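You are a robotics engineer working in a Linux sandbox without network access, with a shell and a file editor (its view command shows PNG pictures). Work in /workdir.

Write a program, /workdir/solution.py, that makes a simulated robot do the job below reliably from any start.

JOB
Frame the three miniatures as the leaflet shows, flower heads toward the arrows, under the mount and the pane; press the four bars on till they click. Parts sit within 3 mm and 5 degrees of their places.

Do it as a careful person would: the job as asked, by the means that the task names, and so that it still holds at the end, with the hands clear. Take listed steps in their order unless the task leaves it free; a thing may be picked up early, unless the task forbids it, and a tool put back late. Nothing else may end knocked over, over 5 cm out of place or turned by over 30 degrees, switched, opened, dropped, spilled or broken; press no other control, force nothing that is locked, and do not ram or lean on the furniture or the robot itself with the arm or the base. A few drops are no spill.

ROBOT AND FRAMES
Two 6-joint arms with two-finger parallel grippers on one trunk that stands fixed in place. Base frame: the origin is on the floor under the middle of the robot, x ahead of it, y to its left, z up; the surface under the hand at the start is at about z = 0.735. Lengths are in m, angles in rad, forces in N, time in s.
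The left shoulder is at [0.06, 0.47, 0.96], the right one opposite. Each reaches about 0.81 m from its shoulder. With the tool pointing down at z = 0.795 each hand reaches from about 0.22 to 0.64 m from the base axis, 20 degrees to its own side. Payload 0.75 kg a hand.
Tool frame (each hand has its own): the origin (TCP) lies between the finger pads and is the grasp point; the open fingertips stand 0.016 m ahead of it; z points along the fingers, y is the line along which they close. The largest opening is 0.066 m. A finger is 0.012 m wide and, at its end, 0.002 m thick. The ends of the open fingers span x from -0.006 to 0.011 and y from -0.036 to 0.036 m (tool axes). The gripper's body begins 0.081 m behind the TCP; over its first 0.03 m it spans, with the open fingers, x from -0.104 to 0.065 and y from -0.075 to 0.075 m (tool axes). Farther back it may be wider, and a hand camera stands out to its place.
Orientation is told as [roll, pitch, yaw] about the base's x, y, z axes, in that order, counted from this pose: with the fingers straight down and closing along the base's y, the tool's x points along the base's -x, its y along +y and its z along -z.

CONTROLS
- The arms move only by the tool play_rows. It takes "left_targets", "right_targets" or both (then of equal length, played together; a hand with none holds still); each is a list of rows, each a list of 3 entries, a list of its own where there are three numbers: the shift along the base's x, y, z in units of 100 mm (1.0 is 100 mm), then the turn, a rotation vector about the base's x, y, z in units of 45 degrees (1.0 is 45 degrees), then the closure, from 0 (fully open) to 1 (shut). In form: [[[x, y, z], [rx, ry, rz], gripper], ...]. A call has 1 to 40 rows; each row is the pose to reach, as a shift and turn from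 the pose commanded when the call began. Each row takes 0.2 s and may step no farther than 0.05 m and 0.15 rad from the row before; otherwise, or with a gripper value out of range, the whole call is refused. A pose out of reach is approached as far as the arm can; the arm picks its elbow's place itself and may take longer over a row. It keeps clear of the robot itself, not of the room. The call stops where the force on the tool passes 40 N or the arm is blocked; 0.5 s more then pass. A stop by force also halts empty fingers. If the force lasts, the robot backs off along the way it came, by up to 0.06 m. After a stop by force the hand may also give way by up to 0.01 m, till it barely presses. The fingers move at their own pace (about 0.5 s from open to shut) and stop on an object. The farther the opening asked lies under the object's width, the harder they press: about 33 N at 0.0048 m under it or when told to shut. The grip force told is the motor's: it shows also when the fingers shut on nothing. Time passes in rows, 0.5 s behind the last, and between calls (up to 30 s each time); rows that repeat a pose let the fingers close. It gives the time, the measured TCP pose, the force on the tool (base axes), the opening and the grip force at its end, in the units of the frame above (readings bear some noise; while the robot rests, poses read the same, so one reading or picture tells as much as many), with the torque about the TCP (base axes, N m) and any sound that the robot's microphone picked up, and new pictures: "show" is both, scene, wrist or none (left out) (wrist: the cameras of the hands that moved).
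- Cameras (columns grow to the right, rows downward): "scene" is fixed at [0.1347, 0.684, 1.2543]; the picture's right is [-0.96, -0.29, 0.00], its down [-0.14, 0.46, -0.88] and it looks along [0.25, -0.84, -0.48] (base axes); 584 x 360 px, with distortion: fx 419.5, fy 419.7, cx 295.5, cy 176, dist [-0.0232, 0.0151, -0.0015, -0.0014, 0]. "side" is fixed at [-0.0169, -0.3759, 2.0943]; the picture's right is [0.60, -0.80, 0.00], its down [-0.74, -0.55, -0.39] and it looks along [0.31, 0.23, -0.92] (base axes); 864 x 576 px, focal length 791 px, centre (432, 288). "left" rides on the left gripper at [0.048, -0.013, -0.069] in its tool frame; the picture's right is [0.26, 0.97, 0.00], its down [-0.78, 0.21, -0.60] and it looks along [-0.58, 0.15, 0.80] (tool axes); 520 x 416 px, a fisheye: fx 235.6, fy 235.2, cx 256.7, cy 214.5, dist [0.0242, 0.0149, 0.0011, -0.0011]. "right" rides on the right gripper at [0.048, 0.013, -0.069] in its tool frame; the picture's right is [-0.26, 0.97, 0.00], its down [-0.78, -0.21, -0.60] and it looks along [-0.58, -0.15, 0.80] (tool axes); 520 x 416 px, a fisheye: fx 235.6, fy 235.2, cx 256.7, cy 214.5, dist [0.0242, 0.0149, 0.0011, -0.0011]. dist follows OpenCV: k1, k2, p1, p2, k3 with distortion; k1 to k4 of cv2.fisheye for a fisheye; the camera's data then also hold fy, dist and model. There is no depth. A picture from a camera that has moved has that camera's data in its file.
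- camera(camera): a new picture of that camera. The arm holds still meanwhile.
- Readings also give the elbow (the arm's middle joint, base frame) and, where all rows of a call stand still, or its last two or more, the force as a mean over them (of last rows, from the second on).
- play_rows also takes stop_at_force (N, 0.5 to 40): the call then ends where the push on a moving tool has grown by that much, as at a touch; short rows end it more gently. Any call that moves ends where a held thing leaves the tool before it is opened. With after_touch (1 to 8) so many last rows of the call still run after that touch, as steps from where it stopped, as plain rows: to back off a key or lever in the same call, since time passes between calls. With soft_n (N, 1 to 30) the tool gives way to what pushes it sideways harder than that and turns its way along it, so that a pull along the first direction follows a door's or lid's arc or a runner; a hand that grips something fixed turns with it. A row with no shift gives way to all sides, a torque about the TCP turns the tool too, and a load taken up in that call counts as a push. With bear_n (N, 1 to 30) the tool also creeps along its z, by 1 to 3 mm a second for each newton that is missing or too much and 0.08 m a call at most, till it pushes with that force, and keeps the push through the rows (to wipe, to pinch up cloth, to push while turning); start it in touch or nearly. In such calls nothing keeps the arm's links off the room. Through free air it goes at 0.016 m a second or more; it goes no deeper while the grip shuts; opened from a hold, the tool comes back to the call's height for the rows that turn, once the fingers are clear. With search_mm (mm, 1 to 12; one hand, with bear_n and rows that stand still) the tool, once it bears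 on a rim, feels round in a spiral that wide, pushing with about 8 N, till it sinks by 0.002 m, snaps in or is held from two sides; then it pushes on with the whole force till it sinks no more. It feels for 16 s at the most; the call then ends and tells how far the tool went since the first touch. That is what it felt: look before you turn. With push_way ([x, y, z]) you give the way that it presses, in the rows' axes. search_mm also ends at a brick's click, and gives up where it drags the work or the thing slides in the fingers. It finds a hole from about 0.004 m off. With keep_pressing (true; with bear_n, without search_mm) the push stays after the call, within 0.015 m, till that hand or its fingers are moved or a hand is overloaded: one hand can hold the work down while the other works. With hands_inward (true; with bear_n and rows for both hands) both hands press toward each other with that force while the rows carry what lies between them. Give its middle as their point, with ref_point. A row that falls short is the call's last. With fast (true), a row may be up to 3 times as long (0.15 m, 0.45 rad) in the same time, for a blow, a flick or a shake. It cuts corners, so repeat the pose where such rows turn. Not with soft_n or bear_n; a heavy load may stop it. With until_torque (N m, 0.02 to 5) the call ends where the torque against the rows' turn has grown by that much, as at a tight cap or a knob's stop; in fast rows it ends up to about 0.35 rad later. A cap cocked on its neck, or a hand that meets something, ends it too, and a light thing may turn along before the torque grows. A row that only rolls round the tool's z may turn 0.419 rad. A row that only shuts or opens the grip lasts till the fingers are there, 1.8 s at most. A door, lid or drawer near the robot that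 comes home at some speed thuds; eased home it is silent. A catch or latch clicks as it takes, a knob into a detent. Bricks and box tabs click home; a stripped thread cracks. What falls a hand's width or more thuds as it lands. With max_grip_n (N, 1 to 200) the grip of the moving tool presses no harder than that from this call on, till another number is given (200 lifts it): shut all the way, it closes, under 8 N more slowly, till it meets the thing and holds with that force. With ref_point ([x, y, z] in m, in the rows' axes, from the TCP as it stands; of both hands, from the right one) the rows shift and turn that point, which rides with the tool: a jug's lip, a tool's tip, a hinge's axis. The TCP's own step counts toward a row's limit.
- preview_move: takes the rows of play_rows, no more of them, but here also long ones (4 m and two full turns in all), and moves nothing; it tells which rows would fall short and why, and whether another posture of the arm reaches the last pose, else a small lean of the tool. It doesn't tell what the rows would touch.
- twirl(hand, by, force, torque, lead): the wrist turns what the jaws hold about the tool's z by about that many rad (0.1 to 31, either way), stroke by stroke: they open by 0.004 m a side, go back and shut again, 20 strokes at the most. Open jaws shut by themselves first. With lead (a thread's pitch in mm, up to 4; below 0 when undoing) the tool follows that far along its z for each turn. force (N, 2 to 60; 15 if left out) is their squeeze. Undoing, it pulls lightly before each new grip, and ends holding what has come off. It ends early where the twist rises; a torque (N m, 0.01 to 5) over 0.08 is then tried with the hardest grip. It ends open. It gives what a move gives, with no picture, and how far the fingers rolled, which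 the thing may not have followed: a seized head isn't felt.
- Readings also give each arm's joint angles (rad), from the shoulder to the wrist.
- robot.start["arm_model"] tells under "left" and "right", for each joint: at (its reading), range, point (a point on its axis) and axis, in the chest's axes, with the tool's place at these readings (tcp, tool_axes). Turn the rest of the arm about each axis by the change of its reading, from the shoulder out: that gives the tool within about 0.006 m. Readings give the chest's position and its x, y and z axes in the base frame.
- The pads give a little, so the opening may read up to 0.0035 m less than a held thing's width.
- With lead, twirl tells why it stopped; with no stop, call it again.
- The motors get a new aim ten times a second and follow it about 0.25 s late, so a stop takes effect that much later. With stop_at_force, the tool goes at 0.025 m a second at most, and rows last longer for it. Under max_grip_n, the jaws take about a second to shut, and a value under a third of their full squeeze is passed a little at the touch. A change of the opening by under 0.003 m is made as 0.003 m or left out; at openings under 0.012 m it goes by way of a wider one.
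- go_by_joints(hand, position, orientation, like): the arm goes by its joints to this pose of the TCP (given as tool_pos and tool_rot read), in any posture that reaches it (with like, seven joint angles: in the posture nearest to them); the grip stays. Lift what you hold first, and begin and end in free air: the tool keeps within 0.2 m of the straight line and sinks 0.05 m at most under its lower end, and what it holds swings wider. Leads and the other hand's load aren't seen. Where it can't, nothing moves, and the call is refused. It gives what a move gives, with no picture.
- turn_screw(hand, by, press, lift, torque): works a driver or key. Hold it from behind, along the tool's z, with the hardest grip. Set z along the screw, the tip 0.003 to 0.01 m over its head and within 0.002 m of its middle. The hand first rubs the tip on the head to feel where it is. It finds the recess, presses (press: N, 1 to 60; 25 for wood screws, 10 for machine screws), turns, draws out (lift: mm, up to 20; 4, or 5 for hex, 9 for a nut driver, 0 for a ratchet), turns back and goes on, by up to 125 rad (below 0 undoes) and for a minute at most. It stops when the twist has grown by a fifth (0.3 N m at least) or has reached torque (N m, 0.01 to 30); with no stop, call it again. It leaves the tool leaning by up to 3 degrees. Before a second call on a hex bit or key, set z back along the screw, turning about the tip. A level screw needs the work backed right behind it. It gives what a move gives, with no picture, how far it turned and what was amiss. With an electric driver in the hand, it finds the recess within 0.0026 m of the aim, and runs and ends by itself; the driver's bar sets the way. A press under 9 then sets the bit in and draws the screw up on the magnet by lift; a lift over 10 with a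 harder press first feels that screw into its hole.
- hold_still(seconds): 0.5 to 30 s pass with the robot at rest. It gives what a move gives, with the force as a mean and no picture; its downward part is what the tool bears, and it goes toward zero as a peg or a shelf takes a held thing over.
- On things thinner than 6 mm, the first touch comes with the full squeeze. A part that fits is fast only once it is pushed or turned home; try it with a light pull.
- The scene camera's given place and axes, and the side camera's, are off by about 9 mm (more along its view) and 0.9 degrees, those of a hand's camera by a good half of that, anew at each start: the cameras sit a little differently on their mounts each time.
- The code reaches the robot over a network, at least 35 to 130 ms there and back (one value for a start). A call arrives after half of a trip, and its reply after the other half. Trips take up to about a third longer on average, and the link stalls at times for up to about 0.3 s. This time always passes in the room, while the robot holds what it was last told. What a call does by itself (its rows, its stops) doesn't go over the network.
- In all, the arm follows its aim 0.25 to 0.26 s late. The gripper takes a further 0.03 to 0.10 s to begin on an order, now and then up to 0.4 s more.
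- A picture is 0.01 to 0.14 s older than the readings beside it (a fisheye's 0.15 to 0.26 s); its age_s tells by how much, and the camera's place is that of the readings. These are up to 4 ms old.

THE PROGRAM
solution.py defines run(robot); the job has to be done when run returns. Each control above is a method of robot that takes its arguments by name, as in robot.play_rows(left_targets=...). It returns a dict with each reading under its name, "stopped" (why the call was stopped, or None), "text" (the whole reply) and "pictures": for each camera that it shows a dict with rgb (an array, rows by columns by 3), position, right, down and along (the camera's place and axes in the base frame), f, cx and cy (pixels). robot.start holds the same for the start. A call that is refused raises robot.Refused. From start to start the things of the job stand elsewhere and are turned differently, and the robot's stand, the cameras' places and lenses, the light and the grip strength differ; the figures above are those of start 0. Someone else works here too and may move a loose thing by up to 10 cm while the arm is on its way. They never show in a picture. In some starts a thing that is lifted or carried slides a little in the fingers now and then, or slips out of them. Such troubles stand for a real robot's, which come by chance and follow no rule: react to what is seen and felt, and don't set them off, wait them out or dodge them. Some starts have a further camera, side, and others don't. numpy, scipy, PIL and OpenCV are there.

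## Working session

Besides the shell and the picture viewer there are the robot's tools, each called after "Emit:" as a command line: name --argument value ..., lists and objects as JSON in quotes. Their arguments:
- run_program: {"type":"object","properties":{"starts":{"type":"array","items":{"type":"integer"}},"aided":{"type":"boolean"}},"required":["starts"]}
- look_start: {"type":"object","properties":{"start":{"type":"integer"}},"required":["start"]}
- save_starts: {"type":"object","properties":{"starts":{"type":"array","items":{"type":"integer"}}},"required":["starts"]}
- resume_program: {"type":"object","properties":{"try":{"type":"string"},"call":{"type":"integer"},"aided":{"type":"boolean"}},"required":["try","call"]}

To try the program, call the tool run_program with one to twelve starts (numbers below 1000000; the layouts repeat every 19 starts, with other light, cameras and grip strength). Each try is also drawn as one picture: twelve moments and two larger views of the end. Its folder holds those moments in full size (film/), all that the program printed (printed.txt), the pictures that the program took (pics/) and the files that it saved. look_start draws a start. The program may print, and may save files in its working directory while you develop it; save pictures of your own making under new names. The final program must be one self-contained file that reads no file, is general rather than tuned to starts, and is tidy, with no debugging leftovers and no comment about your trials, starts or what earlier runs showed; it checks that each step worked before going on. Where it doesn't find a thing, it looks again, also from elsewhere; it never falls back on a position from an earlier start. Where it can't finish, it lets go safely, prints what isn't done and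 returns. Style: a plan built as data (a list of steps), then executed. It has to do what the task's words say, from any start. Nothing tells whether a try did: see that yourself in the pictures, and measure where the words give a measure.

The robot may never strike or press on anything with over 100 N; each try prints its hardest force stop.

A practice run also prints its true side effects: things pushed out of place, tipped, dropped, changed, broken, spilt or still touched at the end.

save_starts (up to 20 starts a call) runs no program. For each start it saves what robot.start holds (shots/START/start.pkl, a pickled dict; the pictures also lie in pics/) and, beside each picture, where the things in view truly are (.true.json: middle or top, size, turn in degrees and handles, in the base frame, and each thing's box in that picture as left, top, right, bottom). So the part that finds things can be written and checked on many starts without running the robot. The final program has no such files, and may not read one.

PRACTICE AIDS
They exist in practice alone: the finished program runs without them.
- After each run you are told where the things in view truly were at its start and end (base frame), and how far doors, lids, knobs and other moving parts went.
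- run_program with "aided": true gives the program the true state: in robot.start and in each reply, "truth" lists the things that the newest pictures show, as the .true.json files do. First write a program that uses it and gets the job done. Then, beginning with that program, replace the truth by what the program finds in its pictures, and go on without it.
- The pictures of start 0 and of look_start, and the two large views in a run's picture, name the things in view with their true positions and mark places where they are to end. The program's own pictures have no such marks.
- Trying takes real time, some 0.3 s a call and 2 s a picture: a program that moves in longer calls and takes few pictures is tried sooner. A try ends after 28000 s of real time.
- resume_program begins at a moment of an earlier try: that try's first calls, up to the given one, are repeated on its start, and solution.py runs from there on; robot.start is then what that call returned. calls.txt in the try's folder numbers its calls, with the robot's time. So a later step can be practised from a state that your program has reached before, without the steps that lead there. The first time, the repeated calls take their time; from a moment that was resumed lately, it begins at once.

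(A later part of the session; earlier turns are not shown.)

View /tmp/m.jpg

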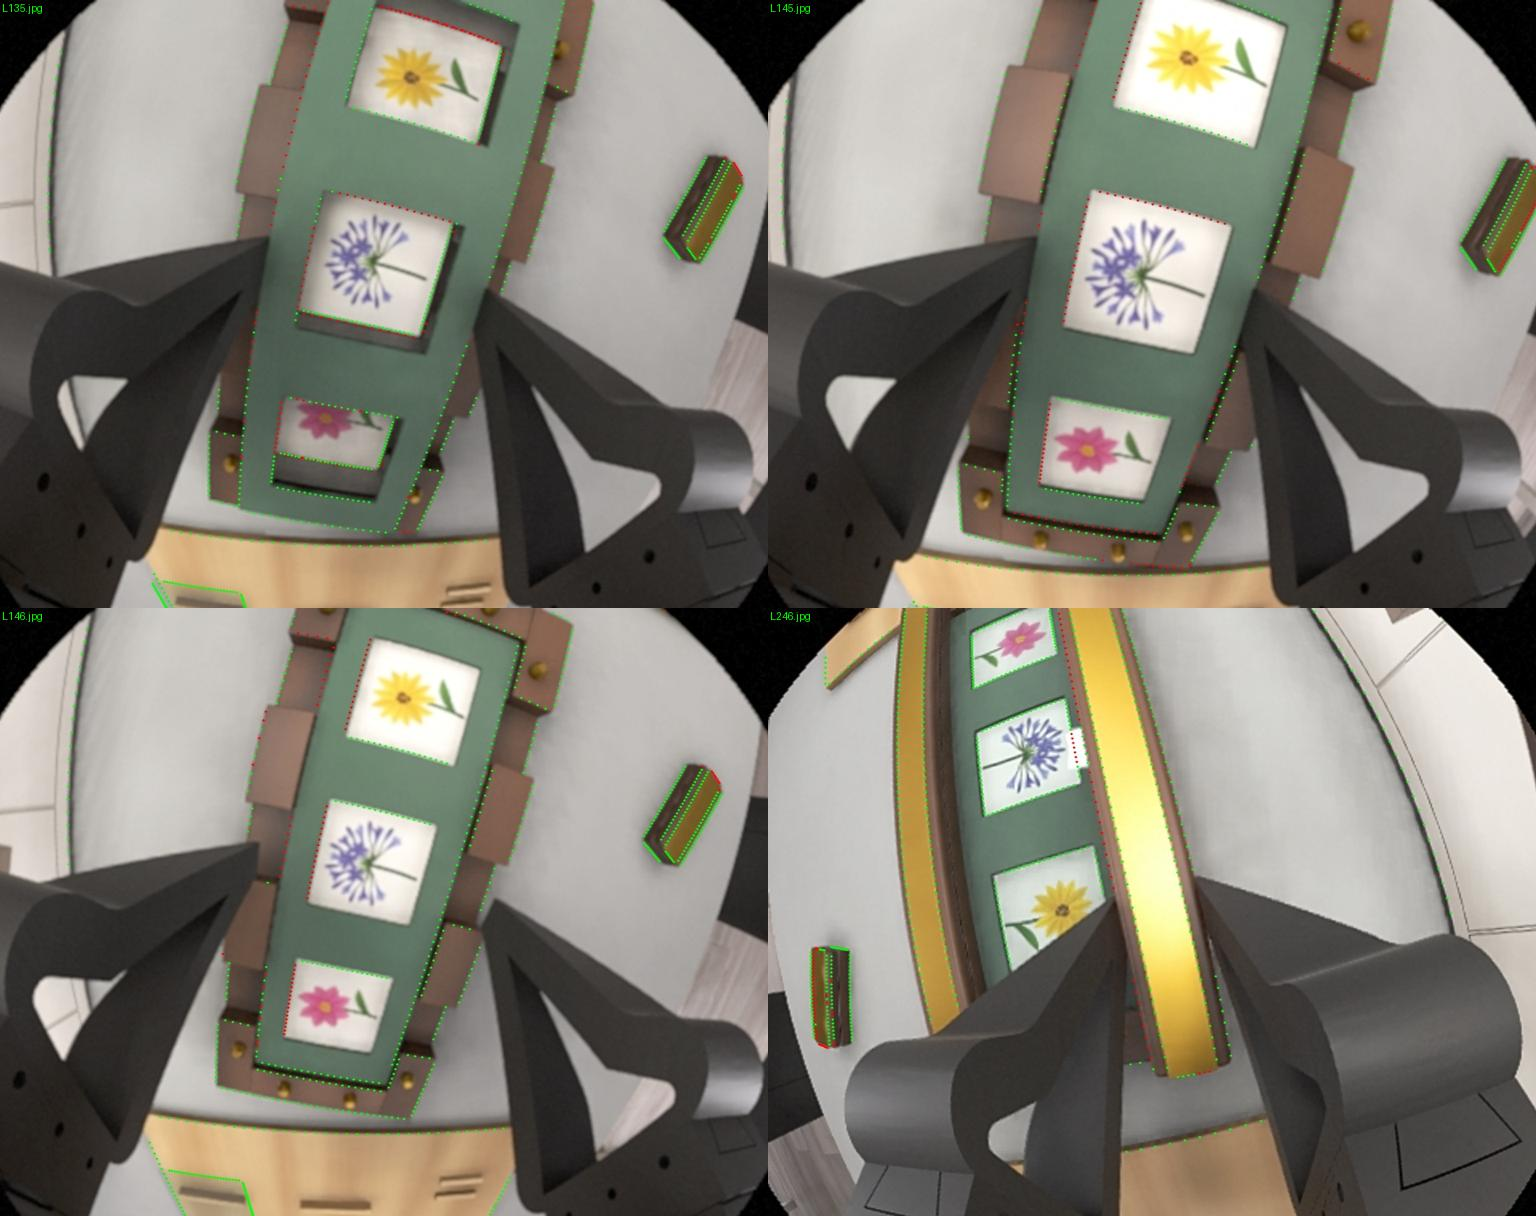

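```bash
cd /workdir; wc -l src/*.py
```

```text
  107 src/a_geom.py
  254 src/b_shapes.py
  281 src/c_track.py
  135 src/d_arm.py
  235 src/e_scene.py
  154 src/f_things.py
   69 src/g_move.py
  148 src/h_plan.py
  227 src/i_skills.py
  208 src/j_job.py
 1818 total
```

```bash
cd /workdir; cat src/i_skills.py
```

```text
# ---------------------------------------------------------------- skills

TIP_POINTS = FINGERTIPS + np.array([(20, 0, 0), (-10, 17, 0), (-10, -17, 0)]) * MM


class Trouble(Exception):
    """Something did not go as meant; the step may be tried again."""


class Worker:
    """Looks, moves, picks, lays and presses."""

    def __init__(self, robot):
        self.scene, self.kit = Scene(), Kit()
        self.hands = [Hand(robot, self.scene, side) for side in ("left", "right")]
        for fixed in (self.kit.table, self.kit.trunk):
            self.scene.put(fixed, fixed.rest, spread(0.01, 0.01))

    def look(self, hand, *loose):
        """Takes a picture and follows the things in it, of which some may have moved. Gives it and their fits."""
        view, fits, load = hand.picture(), {}, hand.load()
        for thing in sorted(self.scene.things, key=lambda thing: (thing is not load, -len(thing.shape.boxes))):
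            if len(thing.shape.points) and self.scene.knows(thing) and norm(gap(thing.now(), hand.now())[:3]) < 0.4:
                leeway = thing.lying(5, 3) if thing in loose else None
                if thing is load:
                    leeway = spread([4, 0.2, 4], [1, 8, 1], inv(load.pose) @ pose(FINGERTIPS))
                fits[thing] = self.scene.track(hand, view, thing, leeway)
        return view, {thing: fit for thing, fit in fits.items() if fit}

    def lose(self, thing, reason):
        thing.lost_at = thing.now()
        self.scene.forget(thing)
        raise Trouble(f"the {thing.name} {reason}")

    def confirm(self, hand, thing):
        """Looks whether a thing is still in its place. One that was missed and then found there again is believed."""
        view, fits = self.look(hand, thing)
        believed = thing.lost_at is not None and norm(gap(thing.lost_at, thing.now())[:3]) < 8 * MM
        invisible = not len(thing.shape.points) or (thing.shape.glassy and thing.framed)
        if not (believed or invisible or (thing in fits and thing.confirmed(view, fits[thing]))):
            self.lose(thing, "is not where it was")

    def go(self, hand, path, free=True):
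        arrived, part = hand.arm.follow(path, free), hand.load()
        reason = hand.arm.reply["stopped"] or "it could not reach its goal"
        if part and not arrived:
            self.jaws(hand, 0)
        if part and hand.arm.opening < part.width - 6 * MM:
            self.lose(part, f"slipped out of the {hand.side} hand")
        if not arrived:
            hand.shunned.append(hand.chain.forward(path[-1] + hand.errors[:6])[0])
            raise Trouble(f"the {hand.side} hand stopped: {reason}")

    def steer(self, hand, goal, free=True):
        self.go(hand, joint_path(hand, line(hand.now(), goal), hand.arm.angles), free)

    def fly(self, hand, goal):
        path = flight(hand, goal)
        if path is None:
            hand.shunned.append(goal)
            raise Trouble(f"the {hand.side} hand has no clear way to its goal")
        self.go(hand, path)

    def park(self, hand):
        goal = pose((0.3, np.copysign(0.52, hand.chain.shoulder[1]), 0.92), leaning_down(0))
        if norm(gap(hand.now(), goal)[:3]) > 0.05:
            self.fly(hand, goal)

    def travel(self, hand, goal, opening=None):
        """Takes the other hand out of the way and this one to a pose, setting empty jaws on the way."""
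        self.park(next(other for other in self.hands if other is not hand))
        if opening is not None and not hand.load():
            hand.arm.closure = 1 - opening / FULL_OPENING
        self.fly(hand, goal)

    def jaws(self, hand, opening):
        hand.arm.closure = 1 - opening / FULL_OPENING
        hand.arm.play([hand.arm.aim])

    def nudge(self, hand, goal, points, free=True):
        """A small move by the joints that promise the least error at some points that ride with the tool.

        A joint that slides comes to rest a little off, the more so after a very short slide.
        """
        tool, rates = hand.now(), hand.error_rates()[:, :6]
        weights = np.array([1, 1, 0.5])
        rows = np.vstack([weights[:, None] * (tool[:3, :3] @ (rates[:3] + np.cross(rates[3:].T, point).T))
                          for point in points] + [0.08 * tool[:3, :3] @ rates[3:]])
        wanted = np.r_[((carry(goal, points) - carry(tool, points)) * weights).ravel(), 0.08 * gap(tool, goal)[3:]]
        options = []
        for chosen in itertools.product((0, 1), repeat=6):
            if any(chosen):
                step = np.linalg.lstsq(rows * chosen, wanted, rcond=1e-6)[0] * chosen
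                slip = np.interp(np.abs(step), [0.001, 0.005], [0.0025, 0.0012]) * chosen
                options.append((norm(wanted - rows @ step) ** 2 + norm(rows * slip) ** 2, step))
        self.go(hand, [hand.arm.angles + min(options, key=lambda option: option[0])[1]], free)

    def settle(self, hand, goal, points, sideways, upward, free=True):
        """Nudges the tool until some points that ride with it are near their goal. Tells whether they were at once."""
        for count in range(8):
            off = np.abs(carry(goal, points) - carry(hand.now(), points))
            if off[:, :2].max() < sideways and off[:, 2].max() < upward:
                break
            self.nudge(hand, goal, points, free)
        return count == 0

    def pick(self, part, leg):
        hand, planned = leg.hand, part.now()

        def over(height):
            return raised(part.now() @ leg.grip, height)

        top = part.shape.size[2] - carry(leg.grip, FINGERTIPS)[2] + 5 * MM * abs(leg.grip[2, 0])
        points = carry(inv(leg.grip), part.shape.corners.clip(-0.05, 0.05))
        self.travel(hand, over(0.075), part.opening)
        for height in (top + 0.02, top + 0.005):
            self.confirm(hand, part)
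            change = gap(planned, part.now())
            if norm(change[:3]) > 0.015 or norm(change[3:]) > 8 * DEG:
                raise Trouble(f"the {part.name} lies otherwise than it seemed from afar")
            self.steer(hand, over(height))
        for height, upward in ((top + 0.004, 1.5 * MM), (0, 0.7 * MM), (0, 1 * MM)):
            self.settle(hand, over(height), points, 1.2 * MM, upward, free=height > 0)
            self.look(hand)
        self.jaws(hand, 0)
        if abs(hand.arm.opening - part.width + 1.5 * MM) > 3.5 * MM + 10 * MM * abs(leg.grip[2, 1]):
            self.jaws(hand, part.opening)
            hand.shunned.append(hand.now())
            self.lose(part, "was not caught by the jaws")
        held = inv(hand.now()) @ part.now()
        held[1, 3] -= carry(held, part.shape.size * Z_AXIS / 2)[1]
        roll = abs(leg.grip[2, 1]) / DEG
        self.scene.put(part, held, spread([0.8, 0.3, 0.8 + roll / 10], [0.8 + roll / 2, 1, 1], inv(held) @ pose(FINGERTIPS)), hand)
        self.look(hand)
        self.steer(hand, raised(hand.now(), 0.03))
        self.look(hand)

    def lay(self, part, leg):
        hand, framed = leg.hand, leg.support is self.kit.frame
        rim, proud, play = (part.rim, part.proud, 0.5 * MM) if framed else (0, 0, 2.5 * MM)

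        def over(height):
            return raised(leg.target(), height) @ inv(part.pose)

        def corners():
            return carry(part.pose, part.shape.corners)

        self.travel(hand, over(rim + 0.04))
        for height in (rim + 0.014, None):
            self.confirm(hand, leg.support)
            slide = six_of(pose(-FINGERTIPS) @ part.pose @ leg.grip @ pose(FINGERTIPS))
            if norm(slide[:3]) > 2.5 * MM or norm(slide[3:]) > 5 * DEG:
                raise Trouble(f"the {part.name} slid in the jaws")
            if height:
                self.steer(hand, over(height))
        for _ in range(3):
            for _ in range(3):
                self.settle(hand, over(rim + 0.0025), corners(), play, 1.3 * MM)
                self.look(hand)
                if part.misfit(leg.target())[0] < 1.4 * play:
                    break
            for _ in range(4):
                lowest = part.misfit(leg.target())[1]
                self.nudge(hand, over(max(lowest - 4 * MM, proud - MM)), corners(), free=False)
                self.scene.loosen(self.kit.frame, spread([0.2, 0.2, 0], [0, 0, 0.1]))
                self.look(hand, leg.support)
                if part.misfit(leg.target())[2] < proud + 1.2 * MM:
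                    return
            if part.misfit(leg.target())[2] < proud + 2 * MM:
                return

    def release(self, part, leg):
        """Opens the jaws, rises and looks how the part lies."""
        hand = leg.hand
        self.jaws(hand, min(part.opening, part.width + 8 * MM))
        at = inv(leg.target()) @ part.now()
        self.scene.put(part, leg.place @ flat(*at[:2, 3], 0, yaw_of(at)), spread([0.7, 0.7, 2], [2, 1.5, 1]), leg.support)
        self.steer(hand, raised(hand.now(), 0.035))
        self.confirm(hand, part)

    def put_down(self, part):
        leg = route(self.scene, part, resting_places(self.scene, self.kit, part))[1]
        if leg is None:
            raise Trouble(f"there is no place to put the {part.name} down")
        self.lay(part, leg)
        self.release(part, leg)

    def toucher(self, thing, points):
        hand, axes = best_touch(self.scene, carry(thing.now(), points))
        if hand is None:
            raise Trouble(f"no hand reaches the {thing.name}")
        return hand, axes

    def touch(self, hand, axes, thing, point):
        """Sets the shut fingertips down lightly on a point of the frame or of a thing in it. Gives their height."""
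        def over(height):
            return raised(touching(carry(thing.now(), point), axes), height)

        self.travel(hand, over(0.04), TOUCH_OPENING)
        self.confirm(hand, self.kit.frame)
        self.steer(hand, over(0.014))
        self.look(hand)
        self.settle(hand, over(0.006), TIP_POINTS, 1.2 * MM, 1.5 * MM)
        for height in (0.002, -0.002, -0.004):
            self.nudge(hand, over(height), TIP_POINTS, free=False)
        return carry(hand.now(), FINGERTIPS)[2] - self.kit.frame.now()[2, 3]

    def rub(self, hand, shifts):
        """Moves the fingertips along a level track while they bear on what they touch."""
        start = raised(hand.now(), -4 * MM)
        for shift in shifts:
            self.steer(hand, pose(shift) @ start, free=False)

    def bear_down(self, hand):
        """Pushes straight down, harder and harder, until there is a click. Tells whether there was one."""
        arm, snaps, start, aim = hand.arm, hand.arm.snaps, hand.now(), hand.arm.aim
        for _ in range(13):
            drift = carry(hand.now(), FINGERTIPS) - carry(start, FINGERTIPS)
            aim = pose((-0.7 * drift[0], -0.7 * drift[1], -3 * MM)) @ aim
            if arm.snaps > snaps or norm(drift) > 6 * MM or not arm.play([aim]):
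                break
        return arm.snaps > snaps

    def lift_off(self, hand):
        self.steer(hand, raised(hand.now(), 0.035))
        self.scene.loosen(self.kit.frame, spread([1.5, 1.5, 0], [0, 0, 0.8]))
        self.confirm(hand, self.kit.frame)
```

```bash
cd /workdir; cat src/j_job.py
```

```text
# ---------------------------------------------------------------- the job

TABLE_SPOTS = [(0.3, -0.03), (0.51, -0.08), (0.52, -0.28), (0.55, -0.47), (0.3, -0.42), (0.3, -0.22),
               (0.3, 0.1), (0.48, 0.2), (0.48, 0.38), (0.3, 0.35)]
WAYS_TO_LOOK = [(0.235, 0), (0.19, 35 * DEG), (0.19, -35 * DEG)]


class Framer(Worker):
    """The steps of the job, each of which makes one attempt."""

    def look_at(self, spot, distance, yaw, lean=None):
        """Looks at a spot of the table. Gives the hand and its picture, or nothing if no hand gets there."""
        axes = leaning_down(yaw, -np.interp(spot[0], (0.3, 0.65), (0, 33 * DEG)) if lean is None else lean)
        tool = pose((max(spot[0], 0.28), spot[1], TABLE) - distance * axes[:, 2], axes)
        nearest = sorted(self.hands, key=lambda hand: abs(hand.chain.shoulder[1] - spot[1]))
        for hand in [hand for hand in nearest if hand.load()] or nearest:
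            room = distances(carry(tool, hand.bulk()), self.scene.besides(hand.load())).min()
            if room > 0.012 and strain(hand, hand.chain.wrist(tool)) < np.inf and hand.can_take(tool, FULL_OPENING):
                self.travel(hand, tool, FULL_OPENING)
                return hand, self.look(hand)[0]
        return None, None

    def find(self, things, also=()):
        """Looks for things, first where they were lost and then all over the table, and for some more on the way."""
        lost = [thing.lost_at[:2, 3] for thing in things if thing.lost_at is not None and not self.scene.knows(thing)]
        stops = [(spot, way, ()) for spot in lost for way in WAYS_TO_LOOK]
        stops += [(spot, way, () if way[1] else also) for way in WAYS_TO_LOOK for spot in TABLE_SPOTS]
        for spot, way, extra in stops:
            missing = [thing for thing in (*extra, *things) if not self.scene.knows(thing)]
            if not missing:
                return
            hand, view = self.look_at(spot, *way)
            for thing in missing if hand else ():
                low, high = np.add(spot, (-0.17, -0.25)), np.add(spot, (0.3, 0.25))
                if thing is self.kit.leaflet:
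                    low, high = self.kit.frame.now()[:2, 3] + [(0, -0.2), (0.3, 0.2)]
                if self.scene.discover(hand, view, thing, low, high):
                    self.kit.front = min(self.kit.front, carry(thing.now(), thing.shape.hull)[:, 0].min() + 5 * MM)
        if not self.scene.knows(*things):
            raise Trouble("not found: " + ", ".join(thing.name for thing in things if not self.scene.knows(thing)))

    def find_parts(self):
        kit = self.kit
        self.find(kit.loose_parts(), kit.boards)
        pictures = np.median([part.now()[:3, 3] for part in (*kit.miniatures, kit.mount, kit.pane)], 0)
        for board in kit.boards:
            if self.scene.knows(board) and not any(part.seated for part in kit.parts):
                if norm(board.now()[:3, 3] - pictures) < 0.15:
                    board.shape = board_shape(stands=True)

    def read_leaflet(self):
        """Gives each miniature the seat in which the leaflet's drawing from above shows its flower."""
        leaflet, hues = self.kit.leaflet, []
        for distance, yaw in ((0.165, 0), (0.18, 20 * DEG), (0.18, -20 * DEG)):
            foot = carry(leaflet.now(), DRAWN_WINDOWS[1] * X_AXIS)
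            hand, view = self.look_at(foot[:2], distance, yaw, -40 * DEG)
            at = hand and inv(hand.camera()) @ leaflet.now()
            if hand and view.shows(view.project(carry(at, DRAWN_WINDOWS))).all():
                hues.append(leaflet.hues(view, at))
                scores = {order: np.mean(hues, 0)[order, range(3)].sum() for order in itertools.permutations(range(3))}
                second, best = sorted(scores, key=scores.get)[-2:]
                if scores[best] > scores[second] + 0.03:
                    for miniature, window in zip(self.kit.miniatures, best):
                        miniature.seats = (flat((window - 1) * 60 * MM, 0, 13.8 * MM),)
                    return
        self.lose(leaflet, "could not be read")

    def overreach(self, reach):
        """How far the frame lies beyond where the nearer arm, stretched so far, gets to its middle."""
        x, y, _ = self.kit.frame.now()[:3, 3]
        ahead, across, _ = min((np.abs((x, y, 0) - hand.chain.shoulder) for hand in self.hands), key=norm)
        return ahead - np.sqrt(reach ** 2 - (across - 0.085) ** 2)

    def pull_frame(self):
        """Draws the frame toward the robot by its near wall, as far as is needed and there is room."""
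        frame = self.kit.frame
        for part in filter(None, (hand.load() for hand in self.hands)):
            self.put_down(part)
        others = [thing for thing in self.scene.besides(frame, self.kit.table) if thing.holder is not frame]
        outline = carry(frame.now(), frame.shape.points * (1, 1, 0.2))
        pulls = np.linspace(self.overreach(0.555), self.overreach(0.575), 6)
        pull = next((pull for pull in pulls if distances(outline - pull * X_AXIS, others).min() > 6 * MM), pulls[-1])
        point = np.array([0, -39, 38 if any(bar.seated and bar.pose[1, 3] < -0.03 for bar in self.kit.bars) else 13.8]) * MM
        hand, axes = self.toucher(frame, [point])
        self.touch(hand, axes, frame, point)
        start = hand.now()
        self.rub(hand, [-share * pull * X_AXIS for share in np.linspace(0, 1, 5)])
        self.scene.put(frame, pose(gap(start, hand.now())[:3] * (1, 1, 0)) @ frame.pose, frame.lying(5, 4))
        self.lift_off(hand)

    def next_leg(self, part):
        taken = [bar.pose[:3, 3] for bar in self.kit.bars if bar.seated]
        goals = [(self.kit.frame, seat) for seat in part.seats if all(norm(seat[:3, 3] - spot) > 0.02 for spot in taken)]
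        cost, leg = route(self.scene, part, goals)
        if cost > 2 * LEG_COST:
            cost, leg = route(self.scene, part, goals, resting_places(self.scene, self.kit, part))
        if leg is None:
            raise Trouble(f"there is no way to bring the {part.name} to its place")
        return leg

    def bring(self, part):
        """Carries a part to its seat, or to a resting place on the way there."""
        if part.holder not in self.hands or not self.scene.knows(part):
            self.pick(part, self.next_leg(part))
        leg = self.next_leg(part)
        snaps = leg.hand.arm.snaps
        self.lay(part, leg)
        self.release(part, leg)
        if part.framed:
            aside, _, highest = part.misfit(leg.target())
            part.seated = aside < 2.2 * MM and highest < part.proud + 2 * MM
            if leg.hand.arm.snaps > snaps if isinstance(part, Bar) else part.seated and isinstance(part, Miniature):
                self.build_in(part)

    def build_in(self, part):
        """Counts a part as a piece of the frame from now on."""
        frame = self.kit.frame
        seat = min(part.seats, key=lambda seat: part.misfit(frame.now() @ seat)[0])
        part.pose = seat if isinstance(part, Bar) else flat(*part.pose[:2, 3], seat[2, 3], yaw_of(part.pose))
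        part.seated = part.fast = True
        self.scene.forget(part)
        if part.inlaid:
            frame.shape = frame.shape.topped(part.inlaid, part.pose)

    def feel_pane(self):
        """Feels whether the pane lies lower than the frame's rim, and rubs it in while it doesn't."""
        frame, mount, pane = self.kit.frame, self.kit.mount, self.kit.pane
        mount.shape = mount.inlaid
        rim, middle = np.array([(30, -39, 25), (0, 0, 24)]) * MM
        hand, axes = self.toucher(frame, [rim, middle])
        level = self.touch(hand, axes, frame, rim)
        for size in (4 * MM, 6 * MM, 0):
            sunk = self.touch(hand, axes, frame, middle) < level - 0.4 * MM
            if sunk or not size:
                break
            track = np.array([(1, 1, 0), (-1, 1, 0), (-1, -1, 0), (1, -1, 0), (1, 1, 0), (0, 0, 0)])
            self.rub(hand, size * track @ frame.now()[:3, :3].T)
            self.lift_off(hand)
        self.lift_off(hand)
        pane.seated = sunk
        for sheet in (mount, pane) if sunk else ():
            self.build_in(sheet)

    def press(self, bar):
        """Presses a bar on until it clicks. One that doesn't is to be laid anew."""
        top = bar.shape.size * Z_AXIS
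        hand, axes = self.toucher(bar, [top])
        snaps = hand.arm.snaps
        self.touch(hand, axes, bar, top)
        if hand.arm.snaps > snaps or self.bear_down(hand):
            self.build_in(bar)
        else:
            bar.seated = False
            hand.shunned.append(hand.now())
            self.scene.loosen(bar, spread(1, 1))
        self.lift_off(hand)

    def withdraw(self):
        """Puts down what is still held and takes both hands clear."""
        for hand in sorted(self.hands, key=lambda hand: hand.load() is None):
            for _ in range(3):
                with suppress(Trouble, hand.robot.Refused):
                    if hand.load():
                        self.put_down(hand.load())
                    self.park(hand)
                    break


@dataclass
class Step:
    name: str
    attempt: Callable
    done: Callable
    tries: int


def make_plan(framer):
    kit = framer.kit

    def laying(part):
        return Step(f"lay the {part.name} in", partial(framer.bring, part), lambda: part.seated, 14)

    def pressing(bar):
        return Step(f"press the {bar.name} on", partial(framer.press, bar), lambda: bar.fast, 6)

    return [
        Step("find the frame", partial(framer.find, [kit.frame]), lambda: framer.scene.knows(kit.frame), 3),
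        Step("find the leaflet", partial(framer.find, [kit.leaflet]), lambda: framer.scene.knows(kit.leaflet), 3),
        Step("read the leaflet", framer.read_leaflet, lambda: all(part.seats for part in kit.miniatures), 3),
        Step("find the parts", framer.find_parts, lambda: framer.scene.knows(*kit.loose_parts()), 3),
        Step("bring the frame within reach", framer.pull_frame, lambda: framer.overreach(0.58) < 0, 5),
        *map(laying, (*kit.miniatures, kit.mount, kit.pane)),
        Step("feel that the pane lies flat", framer.feel_pane, lambda: kit.pane.fast, 5),
        *(step for bar in kit.bars for step in (laying(bar), pressing(bar))),
    ]


def run(robot):
    framer = Framer(robot)
    plan = make_plan(framer)
    while (step := next((step for step in plan if not step.done()), None)) and step.tries:
        try:
            step.attempt()
        except (Trouble, robot.Refused) as trouble:
            print(f"{step.name}: {trouble}")
        step.tries -= not step.done()
    framer.withdraw()
    print("Not done: " + "; ".join(step.name for step in plan if not step.done()) if step else "Done.")
```

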